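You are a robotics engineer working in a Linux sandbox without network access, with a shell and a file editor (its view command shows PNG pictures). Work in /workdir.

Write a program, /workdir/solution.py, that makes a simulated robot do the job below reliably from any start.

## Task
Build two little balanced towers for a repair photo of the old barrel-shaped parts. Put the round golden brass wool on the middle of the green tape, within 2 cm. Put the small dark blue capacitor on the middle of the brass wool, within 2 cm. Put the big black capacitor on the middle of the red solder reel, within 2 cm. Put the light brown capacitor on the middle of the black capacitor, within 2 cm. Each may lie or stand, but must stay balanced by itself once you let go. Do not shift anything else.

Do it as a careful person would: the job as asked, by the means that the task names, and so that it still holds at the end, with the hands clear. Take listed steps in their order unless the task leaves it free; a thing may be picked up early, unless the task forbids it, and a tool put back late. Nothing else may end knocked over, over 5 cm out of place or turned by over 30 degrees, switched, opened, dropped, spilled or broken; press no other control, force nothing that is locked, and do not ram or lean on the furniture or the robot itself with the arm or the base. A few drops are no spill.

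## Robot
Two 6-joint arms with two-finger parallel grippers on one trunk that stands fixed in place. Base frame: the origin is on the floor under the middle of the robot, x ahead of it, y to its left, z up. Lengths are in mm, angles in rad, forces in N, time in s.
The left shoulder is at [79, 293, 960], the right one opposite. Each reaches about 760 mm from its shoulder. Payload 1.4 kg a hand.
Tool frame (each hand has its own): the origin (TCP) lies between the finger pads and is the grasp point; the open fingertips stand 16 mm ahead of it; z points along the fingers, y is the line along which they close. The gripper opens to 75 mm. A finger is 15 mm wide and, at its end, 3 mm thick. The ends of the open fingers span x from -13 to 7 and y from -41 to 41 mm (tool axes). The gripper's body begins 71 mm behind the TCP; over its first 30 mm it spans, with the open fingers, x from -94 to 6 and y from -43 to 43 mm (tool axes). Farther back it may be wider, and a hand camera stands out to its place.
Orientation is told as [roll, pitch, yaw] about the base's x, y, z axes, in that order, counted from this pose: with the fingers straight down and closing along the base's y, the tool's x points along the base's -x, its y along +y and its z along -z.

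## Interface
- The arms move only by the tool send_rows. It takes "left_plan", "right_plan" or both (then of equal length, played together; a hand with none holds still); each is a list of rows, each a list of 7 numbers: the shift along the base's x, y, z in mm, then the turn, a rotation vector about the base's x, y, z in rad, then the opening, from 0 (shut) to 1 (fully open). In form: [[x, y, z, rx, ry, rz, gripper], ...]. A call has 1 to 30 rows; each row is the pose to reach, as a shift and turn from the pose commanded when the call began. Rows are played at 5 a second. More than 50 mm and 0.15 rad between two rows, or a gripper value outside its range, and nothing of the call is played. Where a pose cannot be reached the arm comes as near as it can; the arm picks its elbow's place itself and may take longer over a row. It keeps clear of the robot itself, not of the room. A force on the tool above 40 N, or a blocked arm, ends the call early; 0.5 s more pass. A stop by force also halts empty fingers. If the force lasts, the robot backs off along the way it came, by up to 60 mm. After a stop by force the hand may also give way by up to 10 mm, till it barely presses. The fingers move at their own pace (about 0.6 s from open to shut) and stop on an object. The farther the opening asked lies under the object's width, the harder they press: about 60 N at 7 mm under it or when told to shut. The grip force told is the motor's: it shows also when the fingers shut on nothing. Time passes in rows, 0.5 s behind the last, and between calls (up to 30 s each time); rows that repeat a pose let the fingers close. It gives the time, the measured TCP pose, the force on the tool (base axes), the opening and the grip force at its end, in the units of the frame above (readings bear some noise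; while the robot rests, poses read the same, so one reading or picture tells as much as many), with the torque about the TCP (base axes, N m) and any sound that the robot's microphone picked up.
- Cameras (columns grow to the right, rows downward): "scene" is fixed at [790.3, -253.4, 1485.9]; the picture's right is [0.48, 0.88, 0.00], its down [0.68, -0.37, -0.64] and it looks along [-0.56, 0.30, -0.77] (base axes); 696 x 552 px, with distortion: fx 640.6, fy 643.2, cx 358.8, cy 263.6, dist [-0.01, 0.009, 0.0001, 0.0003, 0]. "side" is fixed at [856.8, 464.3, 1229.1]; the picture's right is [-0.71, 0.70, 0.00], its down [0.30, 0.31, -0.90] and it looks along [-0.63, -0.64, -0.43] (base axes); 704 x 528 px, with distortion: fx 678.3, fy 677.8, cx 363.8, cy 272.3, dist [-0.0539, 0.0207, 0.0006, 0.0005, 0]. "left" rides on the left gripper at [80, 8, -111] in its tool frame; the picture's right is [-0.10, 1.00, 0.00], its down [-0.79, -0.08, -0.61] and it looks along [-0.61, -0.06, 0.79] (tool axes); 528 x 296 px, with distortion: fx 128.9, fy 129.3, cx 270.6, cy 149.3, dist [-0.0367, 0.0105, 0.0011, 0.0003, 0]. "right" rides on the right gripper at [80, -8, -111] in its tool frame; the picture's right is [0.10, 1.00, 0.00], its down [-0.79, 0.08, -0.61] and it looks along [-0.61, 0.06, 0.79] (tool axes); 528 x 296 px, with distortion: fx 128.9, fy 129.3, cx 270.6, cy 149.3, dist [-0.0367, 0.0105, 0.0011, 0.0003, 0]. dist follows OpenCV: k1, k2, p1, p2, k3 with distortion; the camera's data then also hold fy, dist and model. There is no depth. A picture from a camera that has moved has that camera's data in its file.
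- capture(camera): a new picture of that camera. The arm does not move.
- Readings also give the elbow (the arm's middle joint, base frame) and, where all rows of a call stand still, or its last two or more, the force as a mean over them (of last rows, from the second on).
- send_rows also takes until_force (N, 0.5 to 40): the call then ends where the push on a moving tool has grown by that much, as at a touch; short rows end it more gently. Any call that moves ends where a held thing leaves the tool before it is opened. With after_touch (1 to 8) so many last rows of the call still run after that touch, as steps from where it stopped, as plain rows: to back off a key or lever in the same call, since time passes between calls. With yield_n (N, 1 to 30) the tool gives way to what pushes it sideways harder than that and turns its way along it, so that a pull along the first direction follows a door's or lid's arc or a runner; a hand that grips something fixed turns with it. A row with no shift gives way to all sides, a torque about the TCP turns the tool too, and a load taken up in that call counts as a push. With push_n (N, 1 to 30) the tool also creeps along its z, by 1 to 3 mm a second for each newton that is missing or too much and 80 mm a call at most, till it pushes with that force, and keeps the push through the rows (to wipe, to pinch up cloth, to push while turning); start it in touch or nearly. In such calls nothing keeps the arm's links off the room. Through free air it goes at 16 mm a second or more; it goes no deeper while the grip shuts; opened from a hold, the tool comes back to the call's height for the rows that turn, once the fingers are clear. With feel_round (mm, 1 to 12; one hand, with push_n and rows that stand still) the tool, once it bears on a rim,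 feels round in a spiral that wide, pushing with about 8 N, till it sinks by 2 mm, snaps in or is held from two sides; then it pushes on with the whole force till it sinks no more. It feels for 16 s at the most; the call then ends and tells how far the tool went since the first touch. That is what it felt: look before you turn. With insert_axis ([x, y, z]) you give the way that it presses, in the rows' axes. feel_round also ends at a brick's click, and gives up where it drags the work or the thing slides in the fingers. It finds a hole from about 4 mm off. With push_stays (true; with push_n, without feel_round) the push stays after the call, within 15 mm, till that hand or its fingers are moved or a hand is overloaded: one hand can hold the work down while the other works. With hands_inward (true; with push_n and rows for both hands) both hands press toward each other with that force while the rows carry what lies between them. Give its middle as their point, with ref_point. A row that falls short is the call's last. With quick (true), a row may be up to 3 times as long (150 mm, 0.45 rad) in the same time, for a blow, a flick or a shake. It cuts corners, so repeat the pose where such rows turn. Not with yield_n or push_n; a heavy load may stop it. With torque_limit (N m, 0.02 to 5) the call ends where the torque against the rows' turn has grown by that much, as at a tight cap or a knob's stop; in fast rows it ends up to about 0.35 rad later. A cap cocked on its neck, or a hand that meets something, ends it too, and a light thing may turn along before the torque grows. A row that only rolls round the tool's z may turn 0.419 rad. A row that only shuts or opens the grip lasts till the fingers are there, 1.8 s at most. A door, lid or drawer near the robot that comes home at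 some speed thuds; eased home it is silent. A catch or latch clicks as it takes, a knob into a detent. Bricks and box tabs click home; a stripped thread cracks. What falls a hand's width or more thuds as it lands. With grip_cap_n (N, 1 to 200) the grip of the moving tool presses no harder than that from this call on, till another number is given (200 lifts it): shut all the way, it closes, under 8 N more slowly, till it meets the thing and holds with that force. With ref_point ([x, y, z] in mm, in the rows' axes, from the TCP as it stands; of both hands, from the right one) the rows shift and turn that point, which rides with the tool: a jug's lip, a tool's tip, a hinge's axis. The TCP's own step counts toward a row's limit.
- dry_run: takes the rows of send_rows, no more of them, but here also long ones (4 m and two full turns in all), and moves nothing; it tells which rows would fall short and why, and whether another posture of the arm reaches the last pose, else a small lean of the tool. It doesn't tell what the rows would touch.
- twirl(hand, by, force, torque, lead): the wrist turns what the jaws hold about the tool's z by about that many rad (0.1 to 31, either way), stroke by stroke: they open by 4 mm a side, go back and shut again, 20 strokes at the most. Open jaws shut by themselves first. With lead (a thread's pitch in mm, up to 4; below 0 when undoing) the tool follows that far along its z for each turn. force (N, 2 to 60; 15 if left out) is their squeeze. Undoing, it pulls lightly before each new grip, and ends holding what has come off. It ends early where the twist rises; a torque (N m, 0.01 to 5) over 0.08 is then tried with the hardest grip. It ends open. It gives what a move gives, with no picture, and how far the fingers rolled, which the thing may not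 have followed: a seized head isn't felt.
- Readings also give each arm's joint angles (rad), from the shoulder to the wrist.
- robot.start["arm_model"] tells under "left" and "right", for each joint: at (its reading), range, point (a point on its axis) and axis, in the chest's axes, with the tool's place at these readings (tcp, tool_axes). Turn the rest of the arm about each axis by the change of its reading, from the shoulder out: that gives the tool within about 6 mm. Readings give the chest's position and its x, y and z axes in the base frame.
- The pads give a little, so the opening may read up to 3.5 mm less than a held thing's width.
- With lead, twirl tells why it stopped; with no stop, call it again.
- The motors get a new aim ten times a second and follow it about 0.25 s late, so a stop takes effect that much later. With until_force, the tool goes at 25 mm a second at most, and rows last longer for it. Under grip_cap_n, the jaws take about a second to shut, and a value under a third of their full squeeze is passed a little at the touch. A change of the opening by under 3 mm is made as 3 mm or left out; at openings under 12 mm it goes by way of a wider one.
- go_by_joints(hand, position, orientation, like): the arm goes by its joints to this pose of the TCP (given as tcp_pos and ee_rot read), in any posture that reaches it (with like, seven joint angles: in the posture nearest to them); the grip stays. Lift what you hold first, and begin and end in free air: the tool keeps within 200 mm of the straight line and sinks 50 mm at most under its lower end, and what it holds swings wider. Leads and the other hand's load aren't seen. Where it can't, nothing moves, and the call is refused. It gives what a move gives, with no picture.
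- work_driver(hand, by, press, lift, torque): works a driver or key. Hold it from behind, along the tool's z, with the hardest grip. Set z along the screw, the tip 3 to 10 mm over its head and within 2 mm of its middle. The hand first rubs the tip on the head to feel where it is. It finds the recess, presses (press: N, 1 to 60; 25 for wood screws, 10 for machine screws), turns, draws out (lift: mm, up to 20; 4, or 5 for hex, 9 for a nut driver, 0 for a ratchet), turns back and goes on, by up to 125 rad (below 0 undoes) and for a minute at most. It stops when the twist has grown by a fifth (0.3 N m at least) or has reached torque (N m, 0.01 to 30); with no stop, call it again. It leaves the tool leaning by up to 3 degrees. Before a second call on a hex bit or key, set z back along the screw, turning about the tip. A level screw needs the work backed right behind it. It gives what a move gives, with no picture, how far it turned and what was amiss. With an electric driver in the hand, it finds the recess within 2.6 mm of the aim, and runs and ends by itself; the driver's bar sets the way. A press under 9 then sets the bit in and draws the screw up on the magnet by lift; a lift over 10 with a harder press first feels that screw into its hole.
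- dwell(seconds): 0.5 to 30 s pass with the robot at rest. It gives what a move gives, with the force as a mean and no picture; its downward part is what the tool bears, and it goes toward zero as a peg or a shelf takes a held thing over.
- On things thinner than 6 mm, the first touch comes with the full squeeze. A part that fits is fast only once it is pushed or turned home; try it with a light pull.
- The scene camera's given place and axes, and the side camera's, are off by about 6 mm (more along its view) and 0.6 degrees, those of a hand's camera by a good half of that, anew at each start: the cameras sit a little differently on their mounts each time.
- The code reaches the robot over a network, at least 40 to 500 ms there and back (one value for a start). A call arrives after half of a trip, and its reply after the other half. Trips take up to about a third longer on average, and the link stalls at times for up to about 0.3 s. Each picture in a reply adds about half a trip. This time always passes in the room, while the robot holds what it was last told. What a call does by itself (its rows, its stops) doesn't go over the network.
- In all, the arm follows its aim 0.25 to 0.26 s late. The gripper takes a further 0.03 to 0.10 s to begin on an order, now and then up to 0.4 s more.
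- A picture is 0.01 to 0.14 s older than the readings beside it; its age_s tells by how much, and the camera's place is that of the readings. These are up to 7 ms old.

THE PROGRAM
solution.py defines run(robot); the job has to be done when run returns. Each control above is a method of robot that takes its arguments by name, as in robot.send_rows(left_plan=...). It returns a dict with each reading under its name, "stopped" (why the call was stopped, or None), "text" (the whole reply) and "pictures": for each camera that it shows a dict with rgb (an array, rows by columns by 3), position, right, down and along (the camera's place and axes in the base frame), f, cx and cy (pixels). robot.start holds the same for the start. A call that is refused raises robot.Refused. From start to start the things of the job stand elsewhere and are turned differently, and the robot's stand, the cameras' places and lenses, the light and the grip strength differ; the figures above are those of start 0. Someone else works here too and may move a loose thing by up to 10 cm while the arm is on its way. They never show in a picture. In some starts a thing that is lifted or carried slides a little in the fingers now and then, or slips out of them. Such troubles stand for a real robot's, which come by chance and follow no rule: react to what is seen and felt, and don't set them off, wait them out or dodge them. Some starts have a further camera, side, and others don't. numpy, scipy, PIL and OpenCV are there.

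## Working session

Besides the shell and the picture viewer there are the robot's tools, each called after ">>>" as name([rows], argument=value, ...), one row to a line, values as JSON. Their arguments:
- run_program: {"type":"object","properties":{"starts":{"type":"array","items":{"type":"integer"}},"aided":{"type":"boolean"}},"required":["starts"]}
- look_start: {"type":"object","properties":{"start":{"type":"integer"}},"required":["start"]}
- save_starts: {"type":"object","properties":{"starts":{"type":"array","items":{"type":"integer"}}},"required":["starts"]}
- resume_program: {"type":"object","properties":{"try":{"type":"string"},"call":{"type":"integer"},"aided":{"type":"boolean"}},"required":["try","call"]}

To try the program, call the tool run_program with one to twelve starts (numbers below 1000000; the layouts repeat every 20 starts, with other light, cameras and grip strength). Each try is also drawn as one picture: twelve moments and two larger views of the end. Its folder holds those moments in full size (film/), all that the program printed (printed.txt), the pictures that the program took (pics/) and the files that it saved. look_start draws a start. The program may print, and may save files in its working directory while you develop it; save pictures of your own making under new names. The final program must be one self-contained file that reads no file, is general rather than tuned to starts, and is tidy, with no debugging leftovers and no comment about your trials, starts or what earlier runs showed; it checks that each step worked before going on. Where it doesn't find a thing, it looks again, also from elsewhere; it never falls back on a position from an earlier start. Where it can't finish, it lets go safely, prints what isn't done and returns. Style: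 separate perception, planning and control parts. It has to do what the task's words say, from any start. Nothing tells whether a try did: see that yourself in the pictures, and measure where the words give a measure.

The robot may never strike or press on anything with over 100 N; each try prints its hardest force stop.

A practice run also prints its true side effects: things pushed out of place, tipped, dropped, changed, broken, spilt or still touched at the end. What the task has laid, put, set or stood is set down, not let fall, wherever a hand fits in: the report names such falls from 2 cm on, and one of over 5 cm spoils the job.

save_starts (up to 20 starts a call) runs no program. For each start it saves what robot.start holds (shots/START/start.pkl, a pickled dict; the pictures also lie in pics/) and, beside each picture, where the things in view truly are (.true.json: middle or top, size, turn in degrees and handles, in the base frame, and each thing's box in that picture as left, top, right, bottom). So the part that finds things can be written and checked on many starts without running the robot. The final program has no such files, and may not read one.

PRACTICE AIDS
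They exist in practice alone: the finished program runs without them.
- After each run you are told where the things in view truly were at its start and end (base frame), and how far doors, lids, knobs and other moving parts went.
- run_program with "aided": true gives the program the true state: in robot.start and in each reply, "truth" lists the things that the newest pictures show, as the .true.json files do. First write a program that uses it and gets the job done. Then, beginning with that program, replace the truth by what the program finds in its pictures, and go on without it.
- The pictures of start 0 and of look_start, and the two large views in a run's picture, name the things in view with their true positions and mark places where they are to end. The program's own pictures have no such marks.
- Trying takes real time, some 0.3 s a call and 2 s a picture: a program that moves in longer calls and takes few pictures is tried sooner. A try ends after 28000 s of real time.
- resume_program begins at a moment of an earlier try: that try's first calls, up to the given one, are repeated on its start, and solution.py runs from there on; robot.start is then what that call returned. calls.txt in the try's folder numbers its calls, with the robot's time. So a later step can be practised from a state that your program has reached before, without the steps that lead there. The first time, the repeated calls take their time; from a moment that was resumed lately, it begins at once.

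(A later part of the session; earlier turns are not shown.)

>>> run_program(starts=[10,11,12,13], aided=true)

```text
start 10: the program ran to its end; ended at 201 s after 135 calls; force stops 0; side effects: none; picture: runs/013_start10/film.png
truly, at the start (base frame, mm): brass wool middle [446.0, -247.0, 794.0], turned 83.0 degrees; insulating tape middle [586.0, -163.0, 789.0], turned 117.0 degrees; dark blue capacitor middle [504.0, -71.0, 788.0], turned 172.0 degrees; big black capacitor middle [570.0, 72.0, 791.0], turned -143.0 degrees; reel of solder wire middle [602.0, 0.0, 794.0], turned -90.0 degrees; bulged brown capacitor middle [466.0, 91.0, 789.0], turned 22.0 degrees; green penlight cell middle [690.0, 30.0, 787.0], turned -66.0 degrees; pliers middle [697.0, 211.0, 788.0], turned -106.0 degrees
truly, at the end (base frame, mm): brass wool middle [586.0, -163.0, 813.0], turned 82.0 degrees; insulating tape middle [586.0, -163.0, 789.0], turned 117.0 degrees; dark blue capacitor middle [586.0, -166.0, 836.0], turned -169.0 degrees; big black capacitor middle [602.0, 14.0, 819.0], turned -150.0 degrees; reel of solder wire middle [602.0, 0.0, 794.0], turned -90.0 degrees; bulged brown capacitor middle [604.0, 13.0, 839.0], turned 32.0 degrees
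truly, parts that move: soldering station switch turns from -12 (shut) to 12 (open) degrees: -12 at the start, -12 to -12 on the way, -12 at the end; flux remover spray trigger turns from 0 (shut) to 20 (open) degrees: -0 at the start, -0 to -0 on the way, -0 at the end; desk fan speed dial turns from 0 (shut) to 120 (open) degrees: 0 at the start, 0 to 0 on the way, 0 at the end; desk fan vanes turns from 0 (shut) to 180 (open) degrees: 0 at the start, 0 to 0 on the way, 0 at the end

start 11: the program ran to its end; ended at 206 s after 134 calls; force stops 0; side effects: none; picture: runs/013_start11/film.png
truly, at the start (base frame, mm): brass wool middle [471.0, -113.0, 794.0], turned -65.0 degrees; insulating tape middle [517.0, -27.0, 789.0], turned 86.0 degrees; dark blue capacitor middle [449.0, -35.0, 788.0], turned 128.0 degrees; big black capacitor middle [462.0, 232.0, 791.0], turned -52.0 degrees; reel of solder wire middle [547.0, 121.0, 794.0], turned -110.0 degrees; bulged brown capacitor middle [438.0, 149.0, 789.0], turned 82.0 degrees; green penlight cell middle [640.0, 130.0, 787.0], turned -66.0 degrees; pliers middle [647.0, 311.0, 788.0], turned -106.0 degrees; white penlight cell middle [648.0, 68.0, 787.0], turned -138.0 degrees; test socket switch middle [370.0, -700.0, 690.0], turned to 12.0 degrees (shut -12.0, open 12.0); spare cord plug middle [525.0, -704.0, 787.0], turned -90.0 degrees; flux brush middle [735.0, 300.0, 788.0], turned -77.0 degrees; cross screwdriver middle [725.0, 85.0, 795.0], turned -107.0 degrees; brass spring middle [407.0, -802.0, 805.0], turned 118.0 degrees; rosin stick middle [436.0, -799.0, 808.0], turned -92.0 degrees; black parts tin middle [442.0, -801.0, 791.0], turned -90.0 degrees
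truly, at the end (base frame, mm): brass wool middle [513.0, -29.0, 813.0], turned -55.0 degrees; insulating tape middle [517.0, -27.0, 789.0], turned 86.0 degrees; dark blue capacitor middle [517.0, -27.0, 836.0], turned -149.0 degrees; big black capacitor middle [538.0, 134.0, 819.0], turned -22.0 degrees; reel of solder wire middle [547.0, 121.0, 794.0], turned -110.0 degrees; bulged brown capacitor middle [536.0, 136.0, 839.0], turned 157.0 degrees; spare cord plug middle [525.0, -704.0, 787.0], turned -90.0 degrees; dusting brush middle [637.0, 540.0, 788.0], turned -89.0 degrees; brass spring middle [407.0, -802.0, 805.0], turned 118.0 degrees; rosin stick middle [436.0, -799.0, 808.0], turned -92.0 degrees; pliers middle [647.0, 311.0, 788.0], turned -106.0 degrees
truly, parts that move: test socket switch turns from -12 (shut) to 12 (open) degrees: 12 at the start, 12 to 12 on the way, 12 at the end; soldering station switch turns from -12 (shut) to 12 (open) degrees: -12 at the start, -12 to -12 on the way, -12 at the end; desk fan speed dial turns from 0 (shut) to 120 (open) degrees: 0 at the start, 0 to 0 on the way, 0 at the end; desk fan vanes turns from 0 (shut) to 180 (open) degrees: 0 at the start, 0 to 0 on the way, 0 at the end

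start 12: the program ran to its end; ended at 210 s after 126 calls; force stops 0; side effects: none; picture: runs/013_start12/film.png
truly, at the start (base frame, mm): brass wool middle [321.0, -59.0, 794.0], turned -89.0 degrees; insulating tape middle [501.0, -85.0, 789.0], turned -6.0 degrees; dark blue capacitor middle [362.0, 94.0, 788.0], turned 18.0 degrees; big black capacitor middle [342.0, 188.0, 791.0], turned 92.0 degrees; reel of solder wire middle [484.0, 37.0, 794.0], turned 101.0 degrees; bulged brown capacitor middle [382.0, 139.0, 789.0], turned 65.0 degrees; green penlight cell middle [590.0, 80.0, 787.0], turned -66.0 degrees; white penlight cell middle [598.0, 18.0, 787.0], turned -138.0 degrees; pliers middle [597.0, 261.0, 788.0], turned -106.0 degrees; green timing board middle [630.0, -160.0, 785.0], turned -90.0 degrees; cement resistor middle [600.0, -270.0, 784.0], turned -20.0 degrees; cross screwdriver middle [675.0, 35.0, 795.0], turned -107.0 degrees
truly, at the end (base frame, mm): brass wool middle [496.0, -88.0, 813.0], turned -99.0 degrees; insulating tape middle [501.0, -85.0, 789.0], turned -6.0 degrees; dark blue capacitor middle [497.0, -88.0, 836.0], turned 31.0 degrees; big black capacitor middle [489.0, 31.0, 819.0], turned 150.0 degrees; reel of solder wire middle [484.0, 37.0, 794.0], turned 101.0 degrees; bulged brown capacitor middle [488.0, 31.0, 839.0], turned -30.0 degrees; dusting brush middle [587.0, 490.0, 788.0], turned -89.0 degrees; pliers middle [597.0, 261.0, 788.0], turned -106.0 degrees; cement resistor middle [600.0, -270.0, 784.0], turned -20.0 degrees; sponge middle [560.0, 690.0, 796.0]; spare cord plug middle [475.0, -754.0, 787.0], turned -90.0 degrees; soldering iron cord middle [663.0, -421.0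, 786.0]
truly, parts that move: test socket switch turns from -12 (shut) to 12 (open) degrees: 12 at the start, 12 to 12 on the way, 12 at the end; desk fan speed dial turns from 0 (shut) to 120 (open) degrees: 0 at the start, 0 to 0 on the way, 0 at the end

start 13: the program ran to its end; ended at 214 s after 126 calls; force stops 0; side effects: none; picture: runs/013_start13/film.png
truly, at the start (base frame, mm): brass wool middle [389.0, -91.0, 794.0], turned 77.0 degrees; insulating tape middle [571.0, -207.0, 789.0], turned -125.0 degrees; dark blue capacitor middle [494.0, 83.0, 788.0], turned -155.0 degrees; big black capacitor middle [432.0, 93.0, 791.0], turned 20.0 degrees; reel of solder wire middle [575.0, 0.0, 794.0], turned -91.0 degrees; bulged brown capacitor middle [365.0, 23.0, 789.0], turned -87.0 degrees; green penlight cell middle [640.0, 30.0, 787.0], turned -66.0 degrees; pliers middle [647.0, 211.0, 788.0], turned -106.0 degrees; white penlight cell middle [648.0, -32.0, 787.0], turned -138.0 degrees
truly, at the end (base frame, mm): brass wool middle [568.0, -209.0, 813.0], turned 57.0 degrees; insulating tape middle [571.0, -207.0, 789.0], turned -125.0 degrees; dark blue capacitor middle [568.0, -210.0, 836.0], turned -170.0 degrees; big black capacitor middle [564.0, 13.0, 819.0], turned -30.0 degrees; reel of solder wire middle [575.0, 0.0, 794.0], turned -90.0 degrees; bulged brown capacitor middle [565.0, 11.0, 839.0], turned -30.0 degrees; dusting brush middle [637.0, 440.0, 788.0], turned -89.0 degrees; sponge middle [610.0, 640.0, 796.0]; cement resistor middle [650.0, -320.0, 784.0], turned -20.0 degrees
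truly, parts that move: soldering station switch turns from -12 (shut) to 12 (open) degrees: -12 at the start, -12 to -12 on the way, -12 at the end; flux remover spray trigger turns from 0 (shut) to 20 (open) degrees: -0 at the start, -0 to -0 on the way, -0 at the end; temperature dial turns from -120 (shut) to 120 (open) degrees: -120 at the start, -120 to -120 on the way, -120 at the end; desk fan speed dial turns from 0 (shut) to 120 (open) degrees: 0 at the start, 0 to 0 on the way, 0 at the end; desk fan vanes turns from 0 (shut) to 180 (open) degrees: 0 at the start, 0 to 0 on the way, 0 at the end
```

```bash
cd /workdir; ls; wc -l src/*.py; cat build.py
```

```text
build.py
cand_scene_0.pkl
cand_scene_30.pkl
crop.py
dev.py
exp5.py
explib.py
hooks.py
o1.txt
o2.txt
old
pics
rp.py
runs
shots
solution.py
src
start0
starts.txt
summ.sh
t_cv.py
t_find.py
t_fs.py
t_hold.py
t_lag.py
t_rel.py
t_slide.py
t_smoke.py
v
x_touch.py
  210 src/a_head.py
  299 src/b_see.py
  116 src/c_find.py
  247 src/d_world.py
  215 src/e_plan.py
  334 src/f_act.py
 1421 total
import sys,glob,re
text=''
for f in sorted(glob.glob('src/?_*.py')):
    s=re.sub(r'^from \w_\w+ import \*\n','',open(f).read(),flags=re.M)
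    text+=('\n\n' if text else '')+s.rstrip('\n')+'\n'
if 'final' in sys.argv:
    text='\n'.join(l for l in text.split('\n') if 'TRACE' not in l and 'DEBUG' not in l)
else:
    text+=open('hooks.py').read()
    for extra in sys.argv[1:]: text+=open(extra).read()
open('solution.py','w').write(text); compile(text,'solution.py','exec'); print(len(text.split('\n')),'lines')
```

```bash
cd /workdir; cat src/a_head.py src/b_see.py
```

```text
"""Build two towers: tape, brass wool, blue capacitor; reel, black capacitor, brown capacitor.

Lengths are in mm and angles in rad. The parts are: geometry, perception, planning, control.
"""
from collections import namedtuple
from itertools import product

import cv2
import numpy as np
from scipy.linalg import block_diag
from scipy.ndimage import map_coordinates
from scipy.optimize import minimize
from scipy.spatial.transform import Rotation as Rot

# ======================================================================================
# Geometry: poses, the things of the job and the gripper
# ======================================================================================

UP = np.array([0.0, 0.0, 1.0])
FINGERS_DOWN = np.diag([-1.0, 1.0, -1.0])
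HANDS = ("left", "right")
STEPS = (("wool", "tape"), ("blue", "wool"), ("black", "reel"), ("brown", "black"))


def wrap(angle, period=2 * np.pi):
    return (angle + period / 2) % period - period / 2


def turn(axis, angle):
    return Rot.from_rotvec(np.multiply.outer(angle, axis)).as_matrix()


def spin(rotvec):
    return Rot.from_rotvec(rotvec).as_matrix()


def rotvec(matrix):
    return Rot.from_matrix(matrix).as_rotvec()


def lying(yaw, roll=0.0):
    """Axes of a capacitor on its side: z along the barrel, the stripe on top at roll 0."""
    return Rot.from_euler("ZXY", [yaw, roll, np.pi / 2]).as_matrix()


def yaw_of(pose):
    return np.arctan2(pose.R[1, 2], pose.R[0, 2])


def roll_of(pose):
    return np.arctan2(pose.R[2, 1], -pose.R[2, 0])


def tool_axes(heading, lean, bank=0.0):
    """Tool axes with the fingers leaning toward the heading; at bank 0 the closing line is level."""
    angles = np.stack(np.broadcast_arrays(heading, bank, np.negative(lean)), -1)
    return Rot.from_euler("ZXY", angles).as_matrix() @ FINGERS_DOWN


def tool_angles(axes):
    heading, bank, pitch = Rot.from_matrix(axes @ FINGERS_DOWN).as_euler("ZXY")
    return np.array([heading, -pitch, bank])


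class Pose(namedtuple("Pose", "p R")):
    """A place and three axes (the columns of R). A change of pose is a shift and a rotation vector."""

    def __matmul__(self, other):
        return Pose(self.p + self.R @ other.p, self.R @ other.R)

    def inverse(self):
        return Pose(-self.p @ self.R, self.R.T)

    def apply(self, points):
        return self.p + np.asarray(points) @ self.R.T

    def shifted(self, shift):
        return Pose(self.p + shift, self.R)

    def backed(self, distance):
        return Pose(self.p - distance * self.R[..., 2], self.R)

    def nudged(self, change):
        return Pose(self.p + change[:3], spin(change[3:]) @ self.R)

    def minus(self, other):
        return np.concatenate([self.p - other.p, rotvec(self.R @ other.R.T)])


# A thing is a few cylinders along its own z. The colours serve only to find it.
Part = namedtuple("Part", "radius low high wall top ring_colour hole ring stripe offset",
                  defaults=(None, None, 0.0, 0.0, 0.0, 0.0))
Kind = namedtuple("Kind", "title parts below above radius length roughness")
Body = namedtuple("Body", "name pose")
MAT, WHITE, SHADE = (68, 66, 72), (235, 235, 235), (60, 45, 38)


def capacitor(title, radius, length, stripe, lead_gap, colour, dome=()):
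    end = length / 2
    body = Part(radius, -end, end, colour, colour, (95, 95, 100), ring=0.78 * radius, stripe=stripe)
    leads = [Part(0.55, -end - 3.5, 0.0, (170, 170, 170), offset=s * lead_gap / 2) for s in (-1, 1)]
    return Kind(title, (body, *leads, *dome), radius, radius, radius, length, 1.7)


KINDS = {
    "tape": Kind("green tape", (
        Part(31.1, -9.5, 9.5, (50, 135, 60), (125, 210, 130), (240, 230, 205), 16.8, 20.2),), 9.5, 9.5, 31.0, 0.0, 1.0),
    "reel": Kind("red reel", (
        Part(28.0, -14.0, -11.5, (185, 45, 50)),
        Part(24.0, -14.0, 11.0, (165, 140, 140), hole=8.0),
        Part(28.0, 11.0, 13.5, (200, 50, 55), (240, 95, 100), hole=8.0)), 14.0, 14.0, 28.0, 0.0, 1.0),
    "wool": Kind("brass wool", (
        Part(21.0, -12.0, 4.0, (90, 65, 35), (125, 95, 55)),
        Part(18.0, 0.0, 12.0, (150, 115, 60))), 12.0, 17.0, 23.0, 0.0, 4.0),
    "brown": capacitor("light brown capacitor", 9.0, 28.0, 2.5, 7.5, (220, 190, 140),
                       [Part(6.0, 0.0, 16.5, (150, 140, 140))]),
    "black": capacitor("big black capacitor", 11.0, 33.6, 3.0, 9.5, (62, 62, 62)),
    "blue": capacitor("dark blue capacitor", 8.0, 24.6, 2.4, 7.0, (55, 58, 92)),
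}

# The left gripper in its tool frame, fully open; the right one is its mirror image.
OPEN_WIDTH, FINGERTIP = 75.0, 16.0
LEFT_MOUNT = Pose(np.array([80.35, 7.9, -110.9]), Rot.from_euler("xyz", [-37.75, 0, 95.6], True).as_matrix())
# Its straight edges: the finger they ride on (0: the body), then both ends.
GRIPPER_EDGES = np.array([
    (-1, 5.2, -41.8, 10.0, 5.0, -45.0, -5.7), (-1, 4.8, -46.4, -9.7, 5.1, -62.6, -50.8),
    (-1, 5.5, -37.6, 4.7, 10.8, -37.4, -54.6), (-1, -8.1, -37.2, 13.8, -47.5, -37.5, -42.2),
    (-1, 6.2, -61.1, -60.5, 6.3, -43.1, -60.5), (-1, -0.1, -45.2, -57.9, -20.7, -45.4, -58.1),
    (-1, -1.3, -66.8, -58.1, -51.1, -67.5, -58.0), (1, 1.1, 36.6, 13.5, -34.5, 37.5, -31.8),
    (1, 7.4, 37.6, 0.1, 15.8, 37.4, -61.0), (1, 4.9, 46.5, -10.0, 4.8, 60.8, -44.3),
    (1, 6.0, 61.0, -48.5, 5.8, 61.5, -61.8), (1, 5.7, 28.2, -63.0, 6.8, 58.6, -61.5),
    (1, 5.9, 34.0, -67.6, 6.1, 60.6, -68.1), (1, -6.8, 69.1, -63.8, -45.8, 69.4, -63.8),
    (0, 3.8, -23.4, -78.8, 3.9, 23.4, -78.9), (0, 2.0, -18.4, -83.5, 2.0, -9.4, -83.5),
    (0, 2.1, 17.0, -83.5, 2.1, 26.3, -83.8), (0, 2.0, -17.9, -88.3, 2.0, -8.9, -88.4),
    (0, 2.0, -1.0, -88.4, 2.1, 9.4, -88.4), (0, 2.1, 17.0, -88.3, 2.0, 25.4, -88.4),
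    (0, -35.9, -26.6, -86.5, -36.0, -26.1, -98.7), (0, -36.0, 27.6, -87.7, -36.1, 27.0, -99.3),
    (0, -10.1, -33.4, -87.1, -51.5, -33.9, -86.9), (0, -9.3, 35.8, -86.8, -55.6, 34.8, -87.2),
])
# Balls that cover the shut hand: the finger they ride on, centre and radius.
HULL = np.array([(side, x, side * y, z, radius) for side in (-1, 1) for x, y, z, radius in (
    (-2, 0, 11, 5), (-7, 0, -3, 9), (-12, 2, -24, 14), (-20, 6, -50, 22), (-22, 12, -72, 26))] + [
    (0, -25, 0, -100, 45), (0, -72, -25, -80, 24), (0, -72, 25, -80, 24), (0, -60, 0, -170, 50),
    (0, 0, 0, -170, 45), (0, 45, 0, -112, 16), (0, 88, 0, -116, 22)], float)


def hull(tool, width):
    """Centres of the hand's balls, for one tool pose or many."""
    centres = HULL[:, 1:4] + np.outer(HULL[:, 0], [0, width / 2, 0])
    return tool.p[..., None, :] + centres @ np.swapaxes(tool.R, -1, -2)


class Kinematics:
    """Closed-form inverse kinematics of one arm, from the robot's own arm model."""

    JOINTS = [0, 1, 3, 4, 5, 6]

    def __init__(self, model, chest):
        self.at, self.limits, self.axes = (np.array(model[key], float)[self.JOINTS] for key in ("at", "range", "axis"))
        self.axes /= np.linalg.norm(self.axes, axis=1, keepdims=True)
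        self.points = np.array(model["point"])[self.JOINTS] + chest
        self.base = self.points[0]
        self.tool = Rot.from_matrix(np.array(model["tool_axes"]).T).as_matrix()
        side, swing, roll = self.axes[1], self.axes[4], self.axes[5]
        wrist = self.points[5] + roll * ((self.points[4] - self.points[5]) @ roll)
        self.wrist_in_tool = (wrist - model["tcp"] - chest) @ self.tool
        ahead = np.cross(side, UP)
        self.pan = np.arctan2(ahead[1], ahead[0])
        chain = np.vstack([self.points[1:4], wrist]) - self.base
        chain = chain @ ahead + 1j * chain[:, 2]
        self.shoulder, self.links = chain[0], np.diff(chain)
        self.wrist_frame = np.column_stack([side, swing, np.cross(side, swing)])
        self.roll_sign = np.sign(roll @ self.wrist_frame[:, 2])
        self.swing_offset = np.arcsin(self.roll_sign * roll @ side)

    def azimuth(self, point):
        return np.arctan2(point[..., 1] - self.base[1], point[..., 0] - self.base[0])

    def solve(self, tool):
        """Joint angles for one tool pose or many, and the reach left over (below 0: too far)."""
        wrist = tool.p + tool.R @ self.wrist_in_tool
        pan = wrap(self.azimuth(wrist) - self.pan)
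        rest = turn(UP, -pan) @ tool.R @ self.tool.T @ turn(self.axes[4], self.swing_offset)
        rest = self.wrist_frame.T @ rest @ self.wrist_frame
        pitch = np.arctan2(-rest[..., 1, 2], rest[..., 2, 2])
        swing = np.arcsin(np.clip(rest[..., 0, 2], -1, 1)) - self.swing_offset
        roll = np.arctan2(-rest[..., 0, 1], rest[..., 0, 0]) * self.roll_sign
        x, y, z = np.moveaxis(wrist - self.base, -1, 0)
        span = np.hypot(x, y) + 1j * z - self.links[2] * np.exp(-1j * pitch) - self.shoulder
        upper, fore, distance = abs(self.links[0]), abs(self.links[1]), abs(span)
        lift = np.arccos(np.clip((upper ** 2 + distance ** 2 - fore ** 2) / (2 * upper * distance), -1, 1))
        bend = np.arccos(np.clip((distance ** 2 - upper ** 2 - fore ** 2) / (2 * upper * fore), -1, 1))
        first = np.angle(self.links[0]) - np.angle(span) - lift
        second = bend - np.angle(self.links[0] / self.links[1])
        angles = self.at + np.stack([pan * self.axes[0, 2], first, second, pitch - first - second, swing, roll], -1)
        angles[..., 5] = wrap(angles[..., 5])
        return angles, upper + fore - distance

    def slopes(self, tool):
        """How far each joint (rows) turns for a small shift or turn of the tool."""
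        steps = np.repeat([0.1, 0.001], 3)
        moved = np.array([self.solve(tool.nudged(step))[0] for step in np.diag(steps)])
        return wrap(moved - self.solve(tool)[0]).T / steps

    def skeleton(self, tool):
        """Shoulder, elbow, the forearm's end and the wrist."""
        angles, points = self.solve(tool)[0] - self.at, self.points[1:4].copy()
        for joint in (2, 1, 0):
            pivot = self.points[joint]
            points[joint:] = pivot + (points[joint:] - pivot) @ turn(self.axes[joint], angles[joint]).T
        return np.vstack([points, tool.apply(self.wrist_in_tool)])
from a_head import *
# ======================================================================================
# Perception: pictures, and matching the things' shapes to them
# ======================================================================================

SECTORS = 8
INNER, STRIPE, BOTTOM, RING, TOP, LABELS = range(SECTORS, SECTORS + 6)
SUBPIXELS = np.array([[i + 0.5, 3 * i % 7 + 0.5] for i in range(7)]) / 7 - 0.5
Fit = namedtuple("Fit", "pose amounts covariance score noise")


class View:
    """A picture, its lens, the camera's pose (axes: right, down, along) and what hides parts of it."""

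    def __init__(self, camera, picture):
        self.camera = camera
        self.rgb = np.asarray(picture["rgb"], np.float32)
        axes = np.column_stack([picture[key] for key in ("right", "down", "along")])
        self.pose = Pose(np.array(picture["position"], float), Rot.from_matrix(axes).as_matrix())
        self.f = picture["f"]
        self.lens = np.array([[self.f, 0, picture["cx"]], [0, picture.get("fy", self.f), picture["cy"]], [0, 0, 1]])
        self.dist = np.array(picture.get("dist", np.zeros(5)), float)
        self.size = np.array(self.rgb.shape[1::-1])
        self.hidden = np.zeros(self.rgb.shape[:2], np.uint8)

    def project(self, points, pose=None):
        pose = pose or self.pose
        local = (np.reshape(points, (-1, 3)) - pose.p) @ pose.R
        flat = np.clip(local[:, :2] / np.maximum(local[:, 2:], 1.0), -3, 3)
        flat = np.column_stack([flat, np.ones(len(flat))])
        return cv2.projectPoints(flat, np.zeros(3), np.zeros(3), self.lens, self.dist)[0][:, 0]

    def rays(self, pixels):
        flat = cv2.undistortPoints(np.reshape(pixels, (-1, 1, 2)).astype(np.float32), self.lens, self.dist)[:, 0]
        return np.column_stack([flat, np.ones(len(flat))]) @ self.pose.R.T

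    def on_level(self, pixels, height):
        rays = self.rays(pixels)
        return self.pose.p + rays * (height - self.pose.p[2]) / np.minimum(rays[:, 2:], -1e-3)

    def pixel_size(self, point):
        return max((point - self.pose.p) @ self.pose.R[:, 2], 1.0) / self.f

    def box(self, body):
        angles = np.arange(12) * np.pi / 6
        circle = np.column_stack([np.cos(angles), np.sin(angles), np.zeros(12)])
        rims = [part.radius * circle + end * UP for part in KINDS[body.name].parts for end in (part.low, part.high)]
        pixels = self.project(body.pose.apply(np.vstack(rims)))
        return pixels.min(0), pixels.max(0)

    def shows(self, body):
        low, high = self.box(body)
        return (self.pixel_size(body.pose.p) * self.f > 45 and np.max(high - low) < 150
                and np.all(low > -0.2 * (high - low)) and np.all(high < self.size + 0.2 * (high - low)))

    def hide_gripper(self, tool, width):
        """Mark what a hand camera's own gripper hides."""
        pad = [(7, -1, 19), (-9, -1, 18), (-64, -1, -32), (-30, 0, -62), (15, 0, -62)]
        back = [(7, 0, 19), (7, 5, 19), (7, 10, -8), (7, 26, -46), (7, 28, -62), (7, 28, -70), (-50, 34, -66),
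                (-20, 4, -62), (13, 0, -62)]
        faces = [(np.array(face) + [0, width / 2, 0]) * [1, side, 1] for face in (pad, back) for side in (-1, 1)]
        faces.append([(7, -44, -61), (7, 44, -61), (7, 44, -88), (-20, 34, -170), (-20, -34, -170), (7, -44, -88)])
        for face in faces:
            cv2.fillPoly(self.hidden, [np.round(self.project(tool.apply(face)) * 4).astype(np.int32)], 1, shift=2)

    def arm_mask(self, kinematics, tool, width):
        """What an arm that does not carry this camera hides."""
        joints, mask = kinematics.skeleton(tool), np.zeros_like(self.hidden)
        links = np.linspace(joints[:-1], joints[1:], 10).reshape(-1, 3)
        for centre, radius in zip([*hull(tool, width), *links], [*HULL[:, 4] + 10] + [48] * len(links)):
            if (centre - self.pose.p) @ self.pose.R[:, 2] > radius:
                pixel = np.round(self.project(centre)[0]).astype(int)
                cv2.circle(mask, pixel.tolist(), int(radius / self.pixel_size(centre)), 1, -1)
        return mask


def cast(body, eye, rays):
    """Depth and surface label where each ray meets a body. Wall labels run on smoothly round it."""
    origin = ((eye - body.pose.p) @ body.pose.R).astype(np.float32)
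    direction = body.pose.R.T.astype(np.float32) @ rays
    depth = np.full(rays.shape[1], np.inf, np.float32)
    label = np.zeros_like(depth)
    level = np.maximum(direction[0] ** 2 + direction[1] ** 2, 1e-9)
    for index, part in enumerate(KINDS[body.name].parts):
        ox, oy = origin[0], origin[1] - part.offset
        middle = -(ox * direction[0] + oy * direction[1]) / level
        miss = (ox * ox + oy * oy) / level - middle * middle
        hit = np.flatnonzero(miss * level < part.radius ** 2)
        (dx, dy, dz), middle, miss, scale = direction[:, hit], middle[hit], miss[hit], level[hit]
        half = np.sqrt(np.maximum(part.radius ** 2 / scale - miss, 0))
        ends = (np.array([[part.low], [part.high]], np.float32) - origin[2]) / np.where(dz == 0, 1e-9, dz)
        t = np.maximum(ends.min(0), middle - half)
        on_end = t > middle - half
        radius = np.hypot(ox + t * dx, oy + t * dy)
        inside = on_end & (radius < part.hole)
        t = np.where(inside, middle + np.sqrt(np.maximum(part.hole ** 2 / scale - miss, 0)), t)
        x, y = ox + t * dx, oy + t * dy
        surface = np.minimum(np.arctan2(y, -x) * (SECTORS / 2 / np.pi) % SECTORS, SECTORS - 1e-3)
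        surface[(x < 0) & (np.abs(y) < part.stripe)] = STRIPE
        surface = np.where(on_end, np.where(dz > 0, BOTTOM, np.where(radius < part.ring, RING, TOP)), surface)
        surface[inside] = INNER
        front = (t > 0) & (t < np.minimum(ends.max(0), middle + half)) & (t < depth[hit])
        depth[hit[front]], label[hit[front]] = t[front], surface[front] + index * LABELS
    return depth, label


def palette(name):
    return np.array([colour for part in KINDS[name].parts for colour in [part.wall] * SECTORS + [
        SHADE, WHITE, 0.6 * np.array(part.wall), part.ring_colour or part.wall, part.top or part.wall]], np.float32)


class Patch:
    """The pixels round one body, in which it can be drawn among its neighbours."""

    def __init__(self, view, body, others, margin=5):
        low, high = view.box(body)
        self.view, self.name = view, body.name
        self.low = np.clip(np.floor(low - margin), 0, view.size - 2).astype(int)
        self.high = np.clip(np.ceil(high + margin + 1), self.low + 2, view.size).astype(int)
        window = np.s_[self.low[1]:self.high[1], self.low[0]:self.high[0]]
        self.shape = tuple(self.high - self.low)[::-1]
        self.pixels = np.mgrid[window].reshape(2, -1)[::-1].T
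        self.image, self.open = view.rgb[window].reshape(-1, 3), view.hidden[window].ravel() == 0
        self.rays = view.rays(self.pixels[:, None] + SUBPIXELS).T.astype(np.float32, order="C")
        self.depth = np.full(self.rays.shape[1], np.inf, np.float32)
        self.label = np.zeros_like(self.depth)
        self.colours = palette(body.name)
        self.own = len(self.colours)
        for other in others:
            low, high = view.box(other)
            if other.name != body.name and np.all(low < self.high) and np.all(high > self.low):
                depth, label = cast(other, view.pose.p, self.rays)
                self.label = np.where(depth < self.depth, label + len(self.colours), self.label)
                self.depth = np.minimum(depth, self.depth)
                self.colours = np.vstack([self.colours, palette(other.name)])

    def coverage(self, pose):
        """Share of each pixel (rows) that each surface (columns) takes, with the body at this pose or absent."""
        depth, label = self.depth, self.label
        if pose is not None:
            depth, label = cast(Body(self.name, pose), self.view.pose.p, self.rays)
            depth, label = np.minimum(depth, self.depth), np.where(depth < self.depth, label, self.label)
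        hit = np.flatnonzero(np.isfinite(depth))
        first = label[hit].astype(int)
        share = label[hit] - first
        second = np.where(first % LABELS == SECTORS - 1, first + 1 - SECTORS, first + (share > 0))
        row, cells = hit // len(SUBPIXELS) * len(self.colours), len(self.pixels) * len(self.colours)
        total = np.bincount(row + first, 1 - share, cells) + np.bincount(row + second, share, cells)
        return total.reshape(len(self.pixels), -1).astype(np.float32) / len(SUBPIXELS)

    def soften(self, layers, blur):
        layers = np.ascontiguousarray(layers, np.float32).reshape(*self.shape, -1)
        return cv2.GaussianBlur(layers, (0, 0), blur).reshape(len(self.pixels), -1)

    def widen(self, shares, margin):
        disc = cv2.getStructuringElement(cv2.MORPH_ELLIPSE, (2 * margin + 1,) * 2)
        return cv2.dilate((shares.sum(1) > 0.2).astype(np.uint8).reshape(self.shape), disc).ravel() > 0

    def template(self, pose):
        return self.soften(MAT + self.coverage(pose) @ (self.colours - np.float32(MAT)), 0.8)

    def score(self, pose, region):
        """How well the body accounts for what its neighbours leave unexplained in a region."""
        without = np.column_stack([self.soften(self.coverage(None), 0.8), np.ones(len(self.pixels))])[region]
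        both = np.hstack([self.template(pose), self.image])[region]
        both = both - without @ np.linalg.solve(without.T @ without + 0.01 * np.eye(without.shape[1]), without.T @ both)
        shared, power = (both[:, :3] * both[:, 3:]).sum(), (both[:, :3] ** 2).sum() + 1
        return likeness(shared / np.sqrt(power * (both[:, 3:] ** 2).sum() + 1), shared / power)


def likeness(correlation, gain):
    """A correlation, marked down where the contrast is far from the expected one."""
    return correlation * np.clip(np.minimum(gain / 0.35, 2.2 / np.maximum(gain, 1e-3)), 0, 1)


def share_in_sight(view, body, others):
    """How much of a body neither its neighbours nor the robot should hide."""
    if not view.shows(body):
        return 0.0
    patch = Patch(view, body, others, margin=0)
    whole = np.isfinite(cast(body, view.pose.p, patch.rays)[0]).sum() / len(SUBPIXELS)
    return patch.coverage(body.pose)[patch.open, :patch.own].sum() / (whole + 1)


def match(view, body, reach, others):
    """Likeness of the picture to the body for each shift of up to reach pixels."""
    patch = Patch(view, body, others, margin=3)
    (x0, y0), (x1, y1) = patch.low, patch.high + 2 * reach
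    image = cv2.copyMakeBorder(view.rgb, *[reach] * 4, cv2.BORDER_CONSTANT, value=MAT)[y0:y1, x0:x1]
    template = patch.template(body.pose).reshape(*patch.shape, 3)
    template -= template.mean((0, 1))
    gain = cv2.matchTemplate(image, template, cv2.TM_CCOEFF) / ((template ** 2).sum() + 1)
    return likeness(cv2.matchTemplate(image, template, cv2.TM_CCOEFF_NORMED), gain)


def fit(view, body, moves, prior, others, start=None):
    """Refine a body's pose along the given moves (rows), all its surface colours and the blur being free.

    prior is the covariance of the moves' amounts. The amounts and covariance given back are what
    the picture alone tells.
    """
    def posed(values):
        return body.pose.nudged(values @ moves)

    def design(values, softness):
        cover = patch.soften(patch.coverage(posed(values))[:, used], softness)
        return np.hstack([cover, (1 - cover.sum(1, keepdims=True)) * ramp])

    amounts, blur = np.zeros(len(moves)) if start is None else start, 0.7
    sight_line = (body.pose.p - view.pose.p) / np.linalg.norm(body.pose.p - view.pose.p)
    sweep = np.linalg.norm(np.cross(moves[:, :3], sight_line), axis=1) + 0.1 * np.linalg.norm(moves[:, :3], axis=1)
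    steps = 0.5 / (sweep / view.pixel_size(body.pose.p) + 14 * np.linalg.norm(moves[:, 3:], axis=1))
    stiffness = block_diag(np.linalg.inv(prior / np.outer(steps, steps)), 0.15)
    for count in range(9):
        if count in (0, 2):
            patch = Patch(view, Body(body.name, posed(amounts)), others)
            coverage = patch.coverage(posed(amounts))
            region, used, trust = patch.widen(coverage[:, :patch.own], 3) & patch.open, coverage.sum(0) > 0.3, 1.0
            ramp = (patch.pixels - patch.pixels.mean(0)) / np.ptp(patch.pixels, axis=0)
            ramp = np.column_stack([np.ones(len(ramp)), ramp, ramp ** 2, ramp.prod(1)])
            if region.sum() < 25 or not used.any():
                return None
        weight = (region * trust)[:, None]
        basis = design(amounts, blur)
        solve = np.linalg.solve(basis.T @ (basis * weight) + 0.02 * np.eye(basis.shape[1]), (basis * weight).T)
        target = patch.image - np.average(patch.image, 0, weight[:, 0])
        colours = solve @ target
        residual = target - basis @ colours
        noise = residual.T @ (residual * weight) / weight.sum()
        whiten = np.linalg.cholesky(np.linalg.inv(noise + (0.1 * np.trace(noise) + 4) * np.eye(3)))
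        slopes = [(design(amounts + step, blur) - design(amounts - step, blur)) / 2 for step in np.diag(steps)]
        slopes = [slope @ colours for slope in slopes + [design(amounts, blur + 0.1) - basis]]
        slopes = np.array([((slope - basis @ (solve @ slope)) @ whiten * np.sqrt(weight / 4)).ravel()
                           for slope in slopes])
        information, state = slopes @ slopes.T, np.append(amounts / steps, 10 * (blur - 0.7))
        pull = slopes @ (residual @ whiten * np.sqrt(weight / 4)).ravel()
        change = np.linalg.solve(information + stiffness + 0.02 * np.eye(len(state)), pull - stiffness @ state)
        change /= max(1.0, np.abs(change[:-1]).max() / 3)
        amounts, blur = amounts + change[:-1] * steps, np.clip(blur + 0.1 * change[-1], 0.4, 1.6)
        trust = 1 / (1 + ((residual @ whiten) ** 2).sum(1) / 9)
        if count > 1 and np.abs(change[:-1]).max() < 0.15:
            break
    covariance = np.linalg.inv(information + np.diag([1e-3] * len(moves) + [0.15]))
    alone = (state + change + covariance @ stiffness @ (state + change))[:-1] * steps
    return Fit(posed(amounts), alone, covariance[:-1, :-1] * np.outer(steps, steps),
               patch.score(posed(amounts), region), np.sqrt(np.mean(residual[region] ** 2)))


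def compare(view, bodies, others):
    """What each of several poses of one body leaves unexplained in the same pixels."""
    patch = Patch(view, bodies[0], others, margin=int(14 / view.pixel_size(bodies[0].pose.p)) + 3)
    coverages = [patch.coverage(body.pose) for body in bodies]
    region = patch.widen(sum(coverages)[:, :patch.own], 2) & patch.open
    misfits = []
    for coverage in coverages:
        cover = patch.soften(coverage, 0.8)
        ground = (1 - cover.sum(1, keepdims=True)) * (patch.pixels - patch.pixels.mean(0)) / 20
        basis = np.column_stack([cover, ground, np.ones(len(cover))])[region]
        colours = np.linalg.solve(basis.T @ basis + 0.2 * np.eye(basis.shape[1]), basis.T @ patch.image[region])
        misfits.append(np.sum((patch.image[region] - basis @ colours) ** 2))
    return np.array(misfits)


def gripper_mirror(hand):
    return np.diag([1.0, 1.0 if hand == "left" else -1.0, 1.0])


def nominal_mount(hand):
    mirror = gripper_mirror(hand)
    return Pose(mirror @ LEFT_MOUNT.p, mirror @ LEFT_MOUNT.R @ np.diag([mirror[1, 1], 1, 1]))


def fit_mount(hand, shots):
    """Where the hand camera truly sits, from the gripper's edges in some (view, opening) pairs."""
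    mirror, nominal = gripper_mirror(hand), nominal_mount(hand)
    along = np.linspace(0, 1, 12)[:, None]
    prepared = []
    for view, width in shots:
        grey = cv2.GaussianBlur(np.log(view.rgb.mean(2) + 15), (0, 0), 0.7)
        points = GRIPPER_EDGES[:, None, 1:4] * (1 - along) + GRIPPER_EDGES[:, None, 4:] * along
        points[..., 1] += GRIPPER_EDGES[:, :1] * (width - OPEN_WIDTH) / 2
        prepared.append((view, points @ mirror, [cv2.Sobel(grey, cv2.CV_32F, *order) / 8 for order in ((1, 0), (0, 1))]))

    def cost(change):
        mount, total = nominal.nudged(change), 0.0
        for view, points, gradients in prepared:
            pixels = view.project(points, mount).reshape(len(points), -1, 2)
            run = pixels[:, -1] - pixels[:, 0]
            length = np.linalg.norm(run, axis=1, keepdims=True)
            gx, gy = (map_coordinates(g, [pixels[..., 1], pixels[..., 0]], order=1) for g in gradients)
            contrast = np.abs(np.clip((gx * run[:, 1:] - gy * run[:, :1]) / length, -0.15, 0.15).mean(1))
            total += np.sqrt((contrast + 0.003) * length[:, 0]).sum()
        return 0.05 * ((change / ([2.5] * 3 + [0.004] * 3)) ** 2).sum() - total

    grid = [np.append(nominal.R @ shift, np.zeros(3)) for shift in product(range(-9, 10), range(-9, 10), range(-6, 7, 3))]
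    simplex = np.vstack([np.zeros(6), np.diag([1.0] * 3 + [0.004] * 3)])
    fits = [minimize(cost, guess, method="Nelder-Mead", options={"initial_simplex": guess + simplex, "xatol": 0.03, "fatol": 0.002})
            for guess in sorted(grid, key=cost)[:3]]
    return nominal.nudged(min(fits, key=lambda result: result.fun).x)
```

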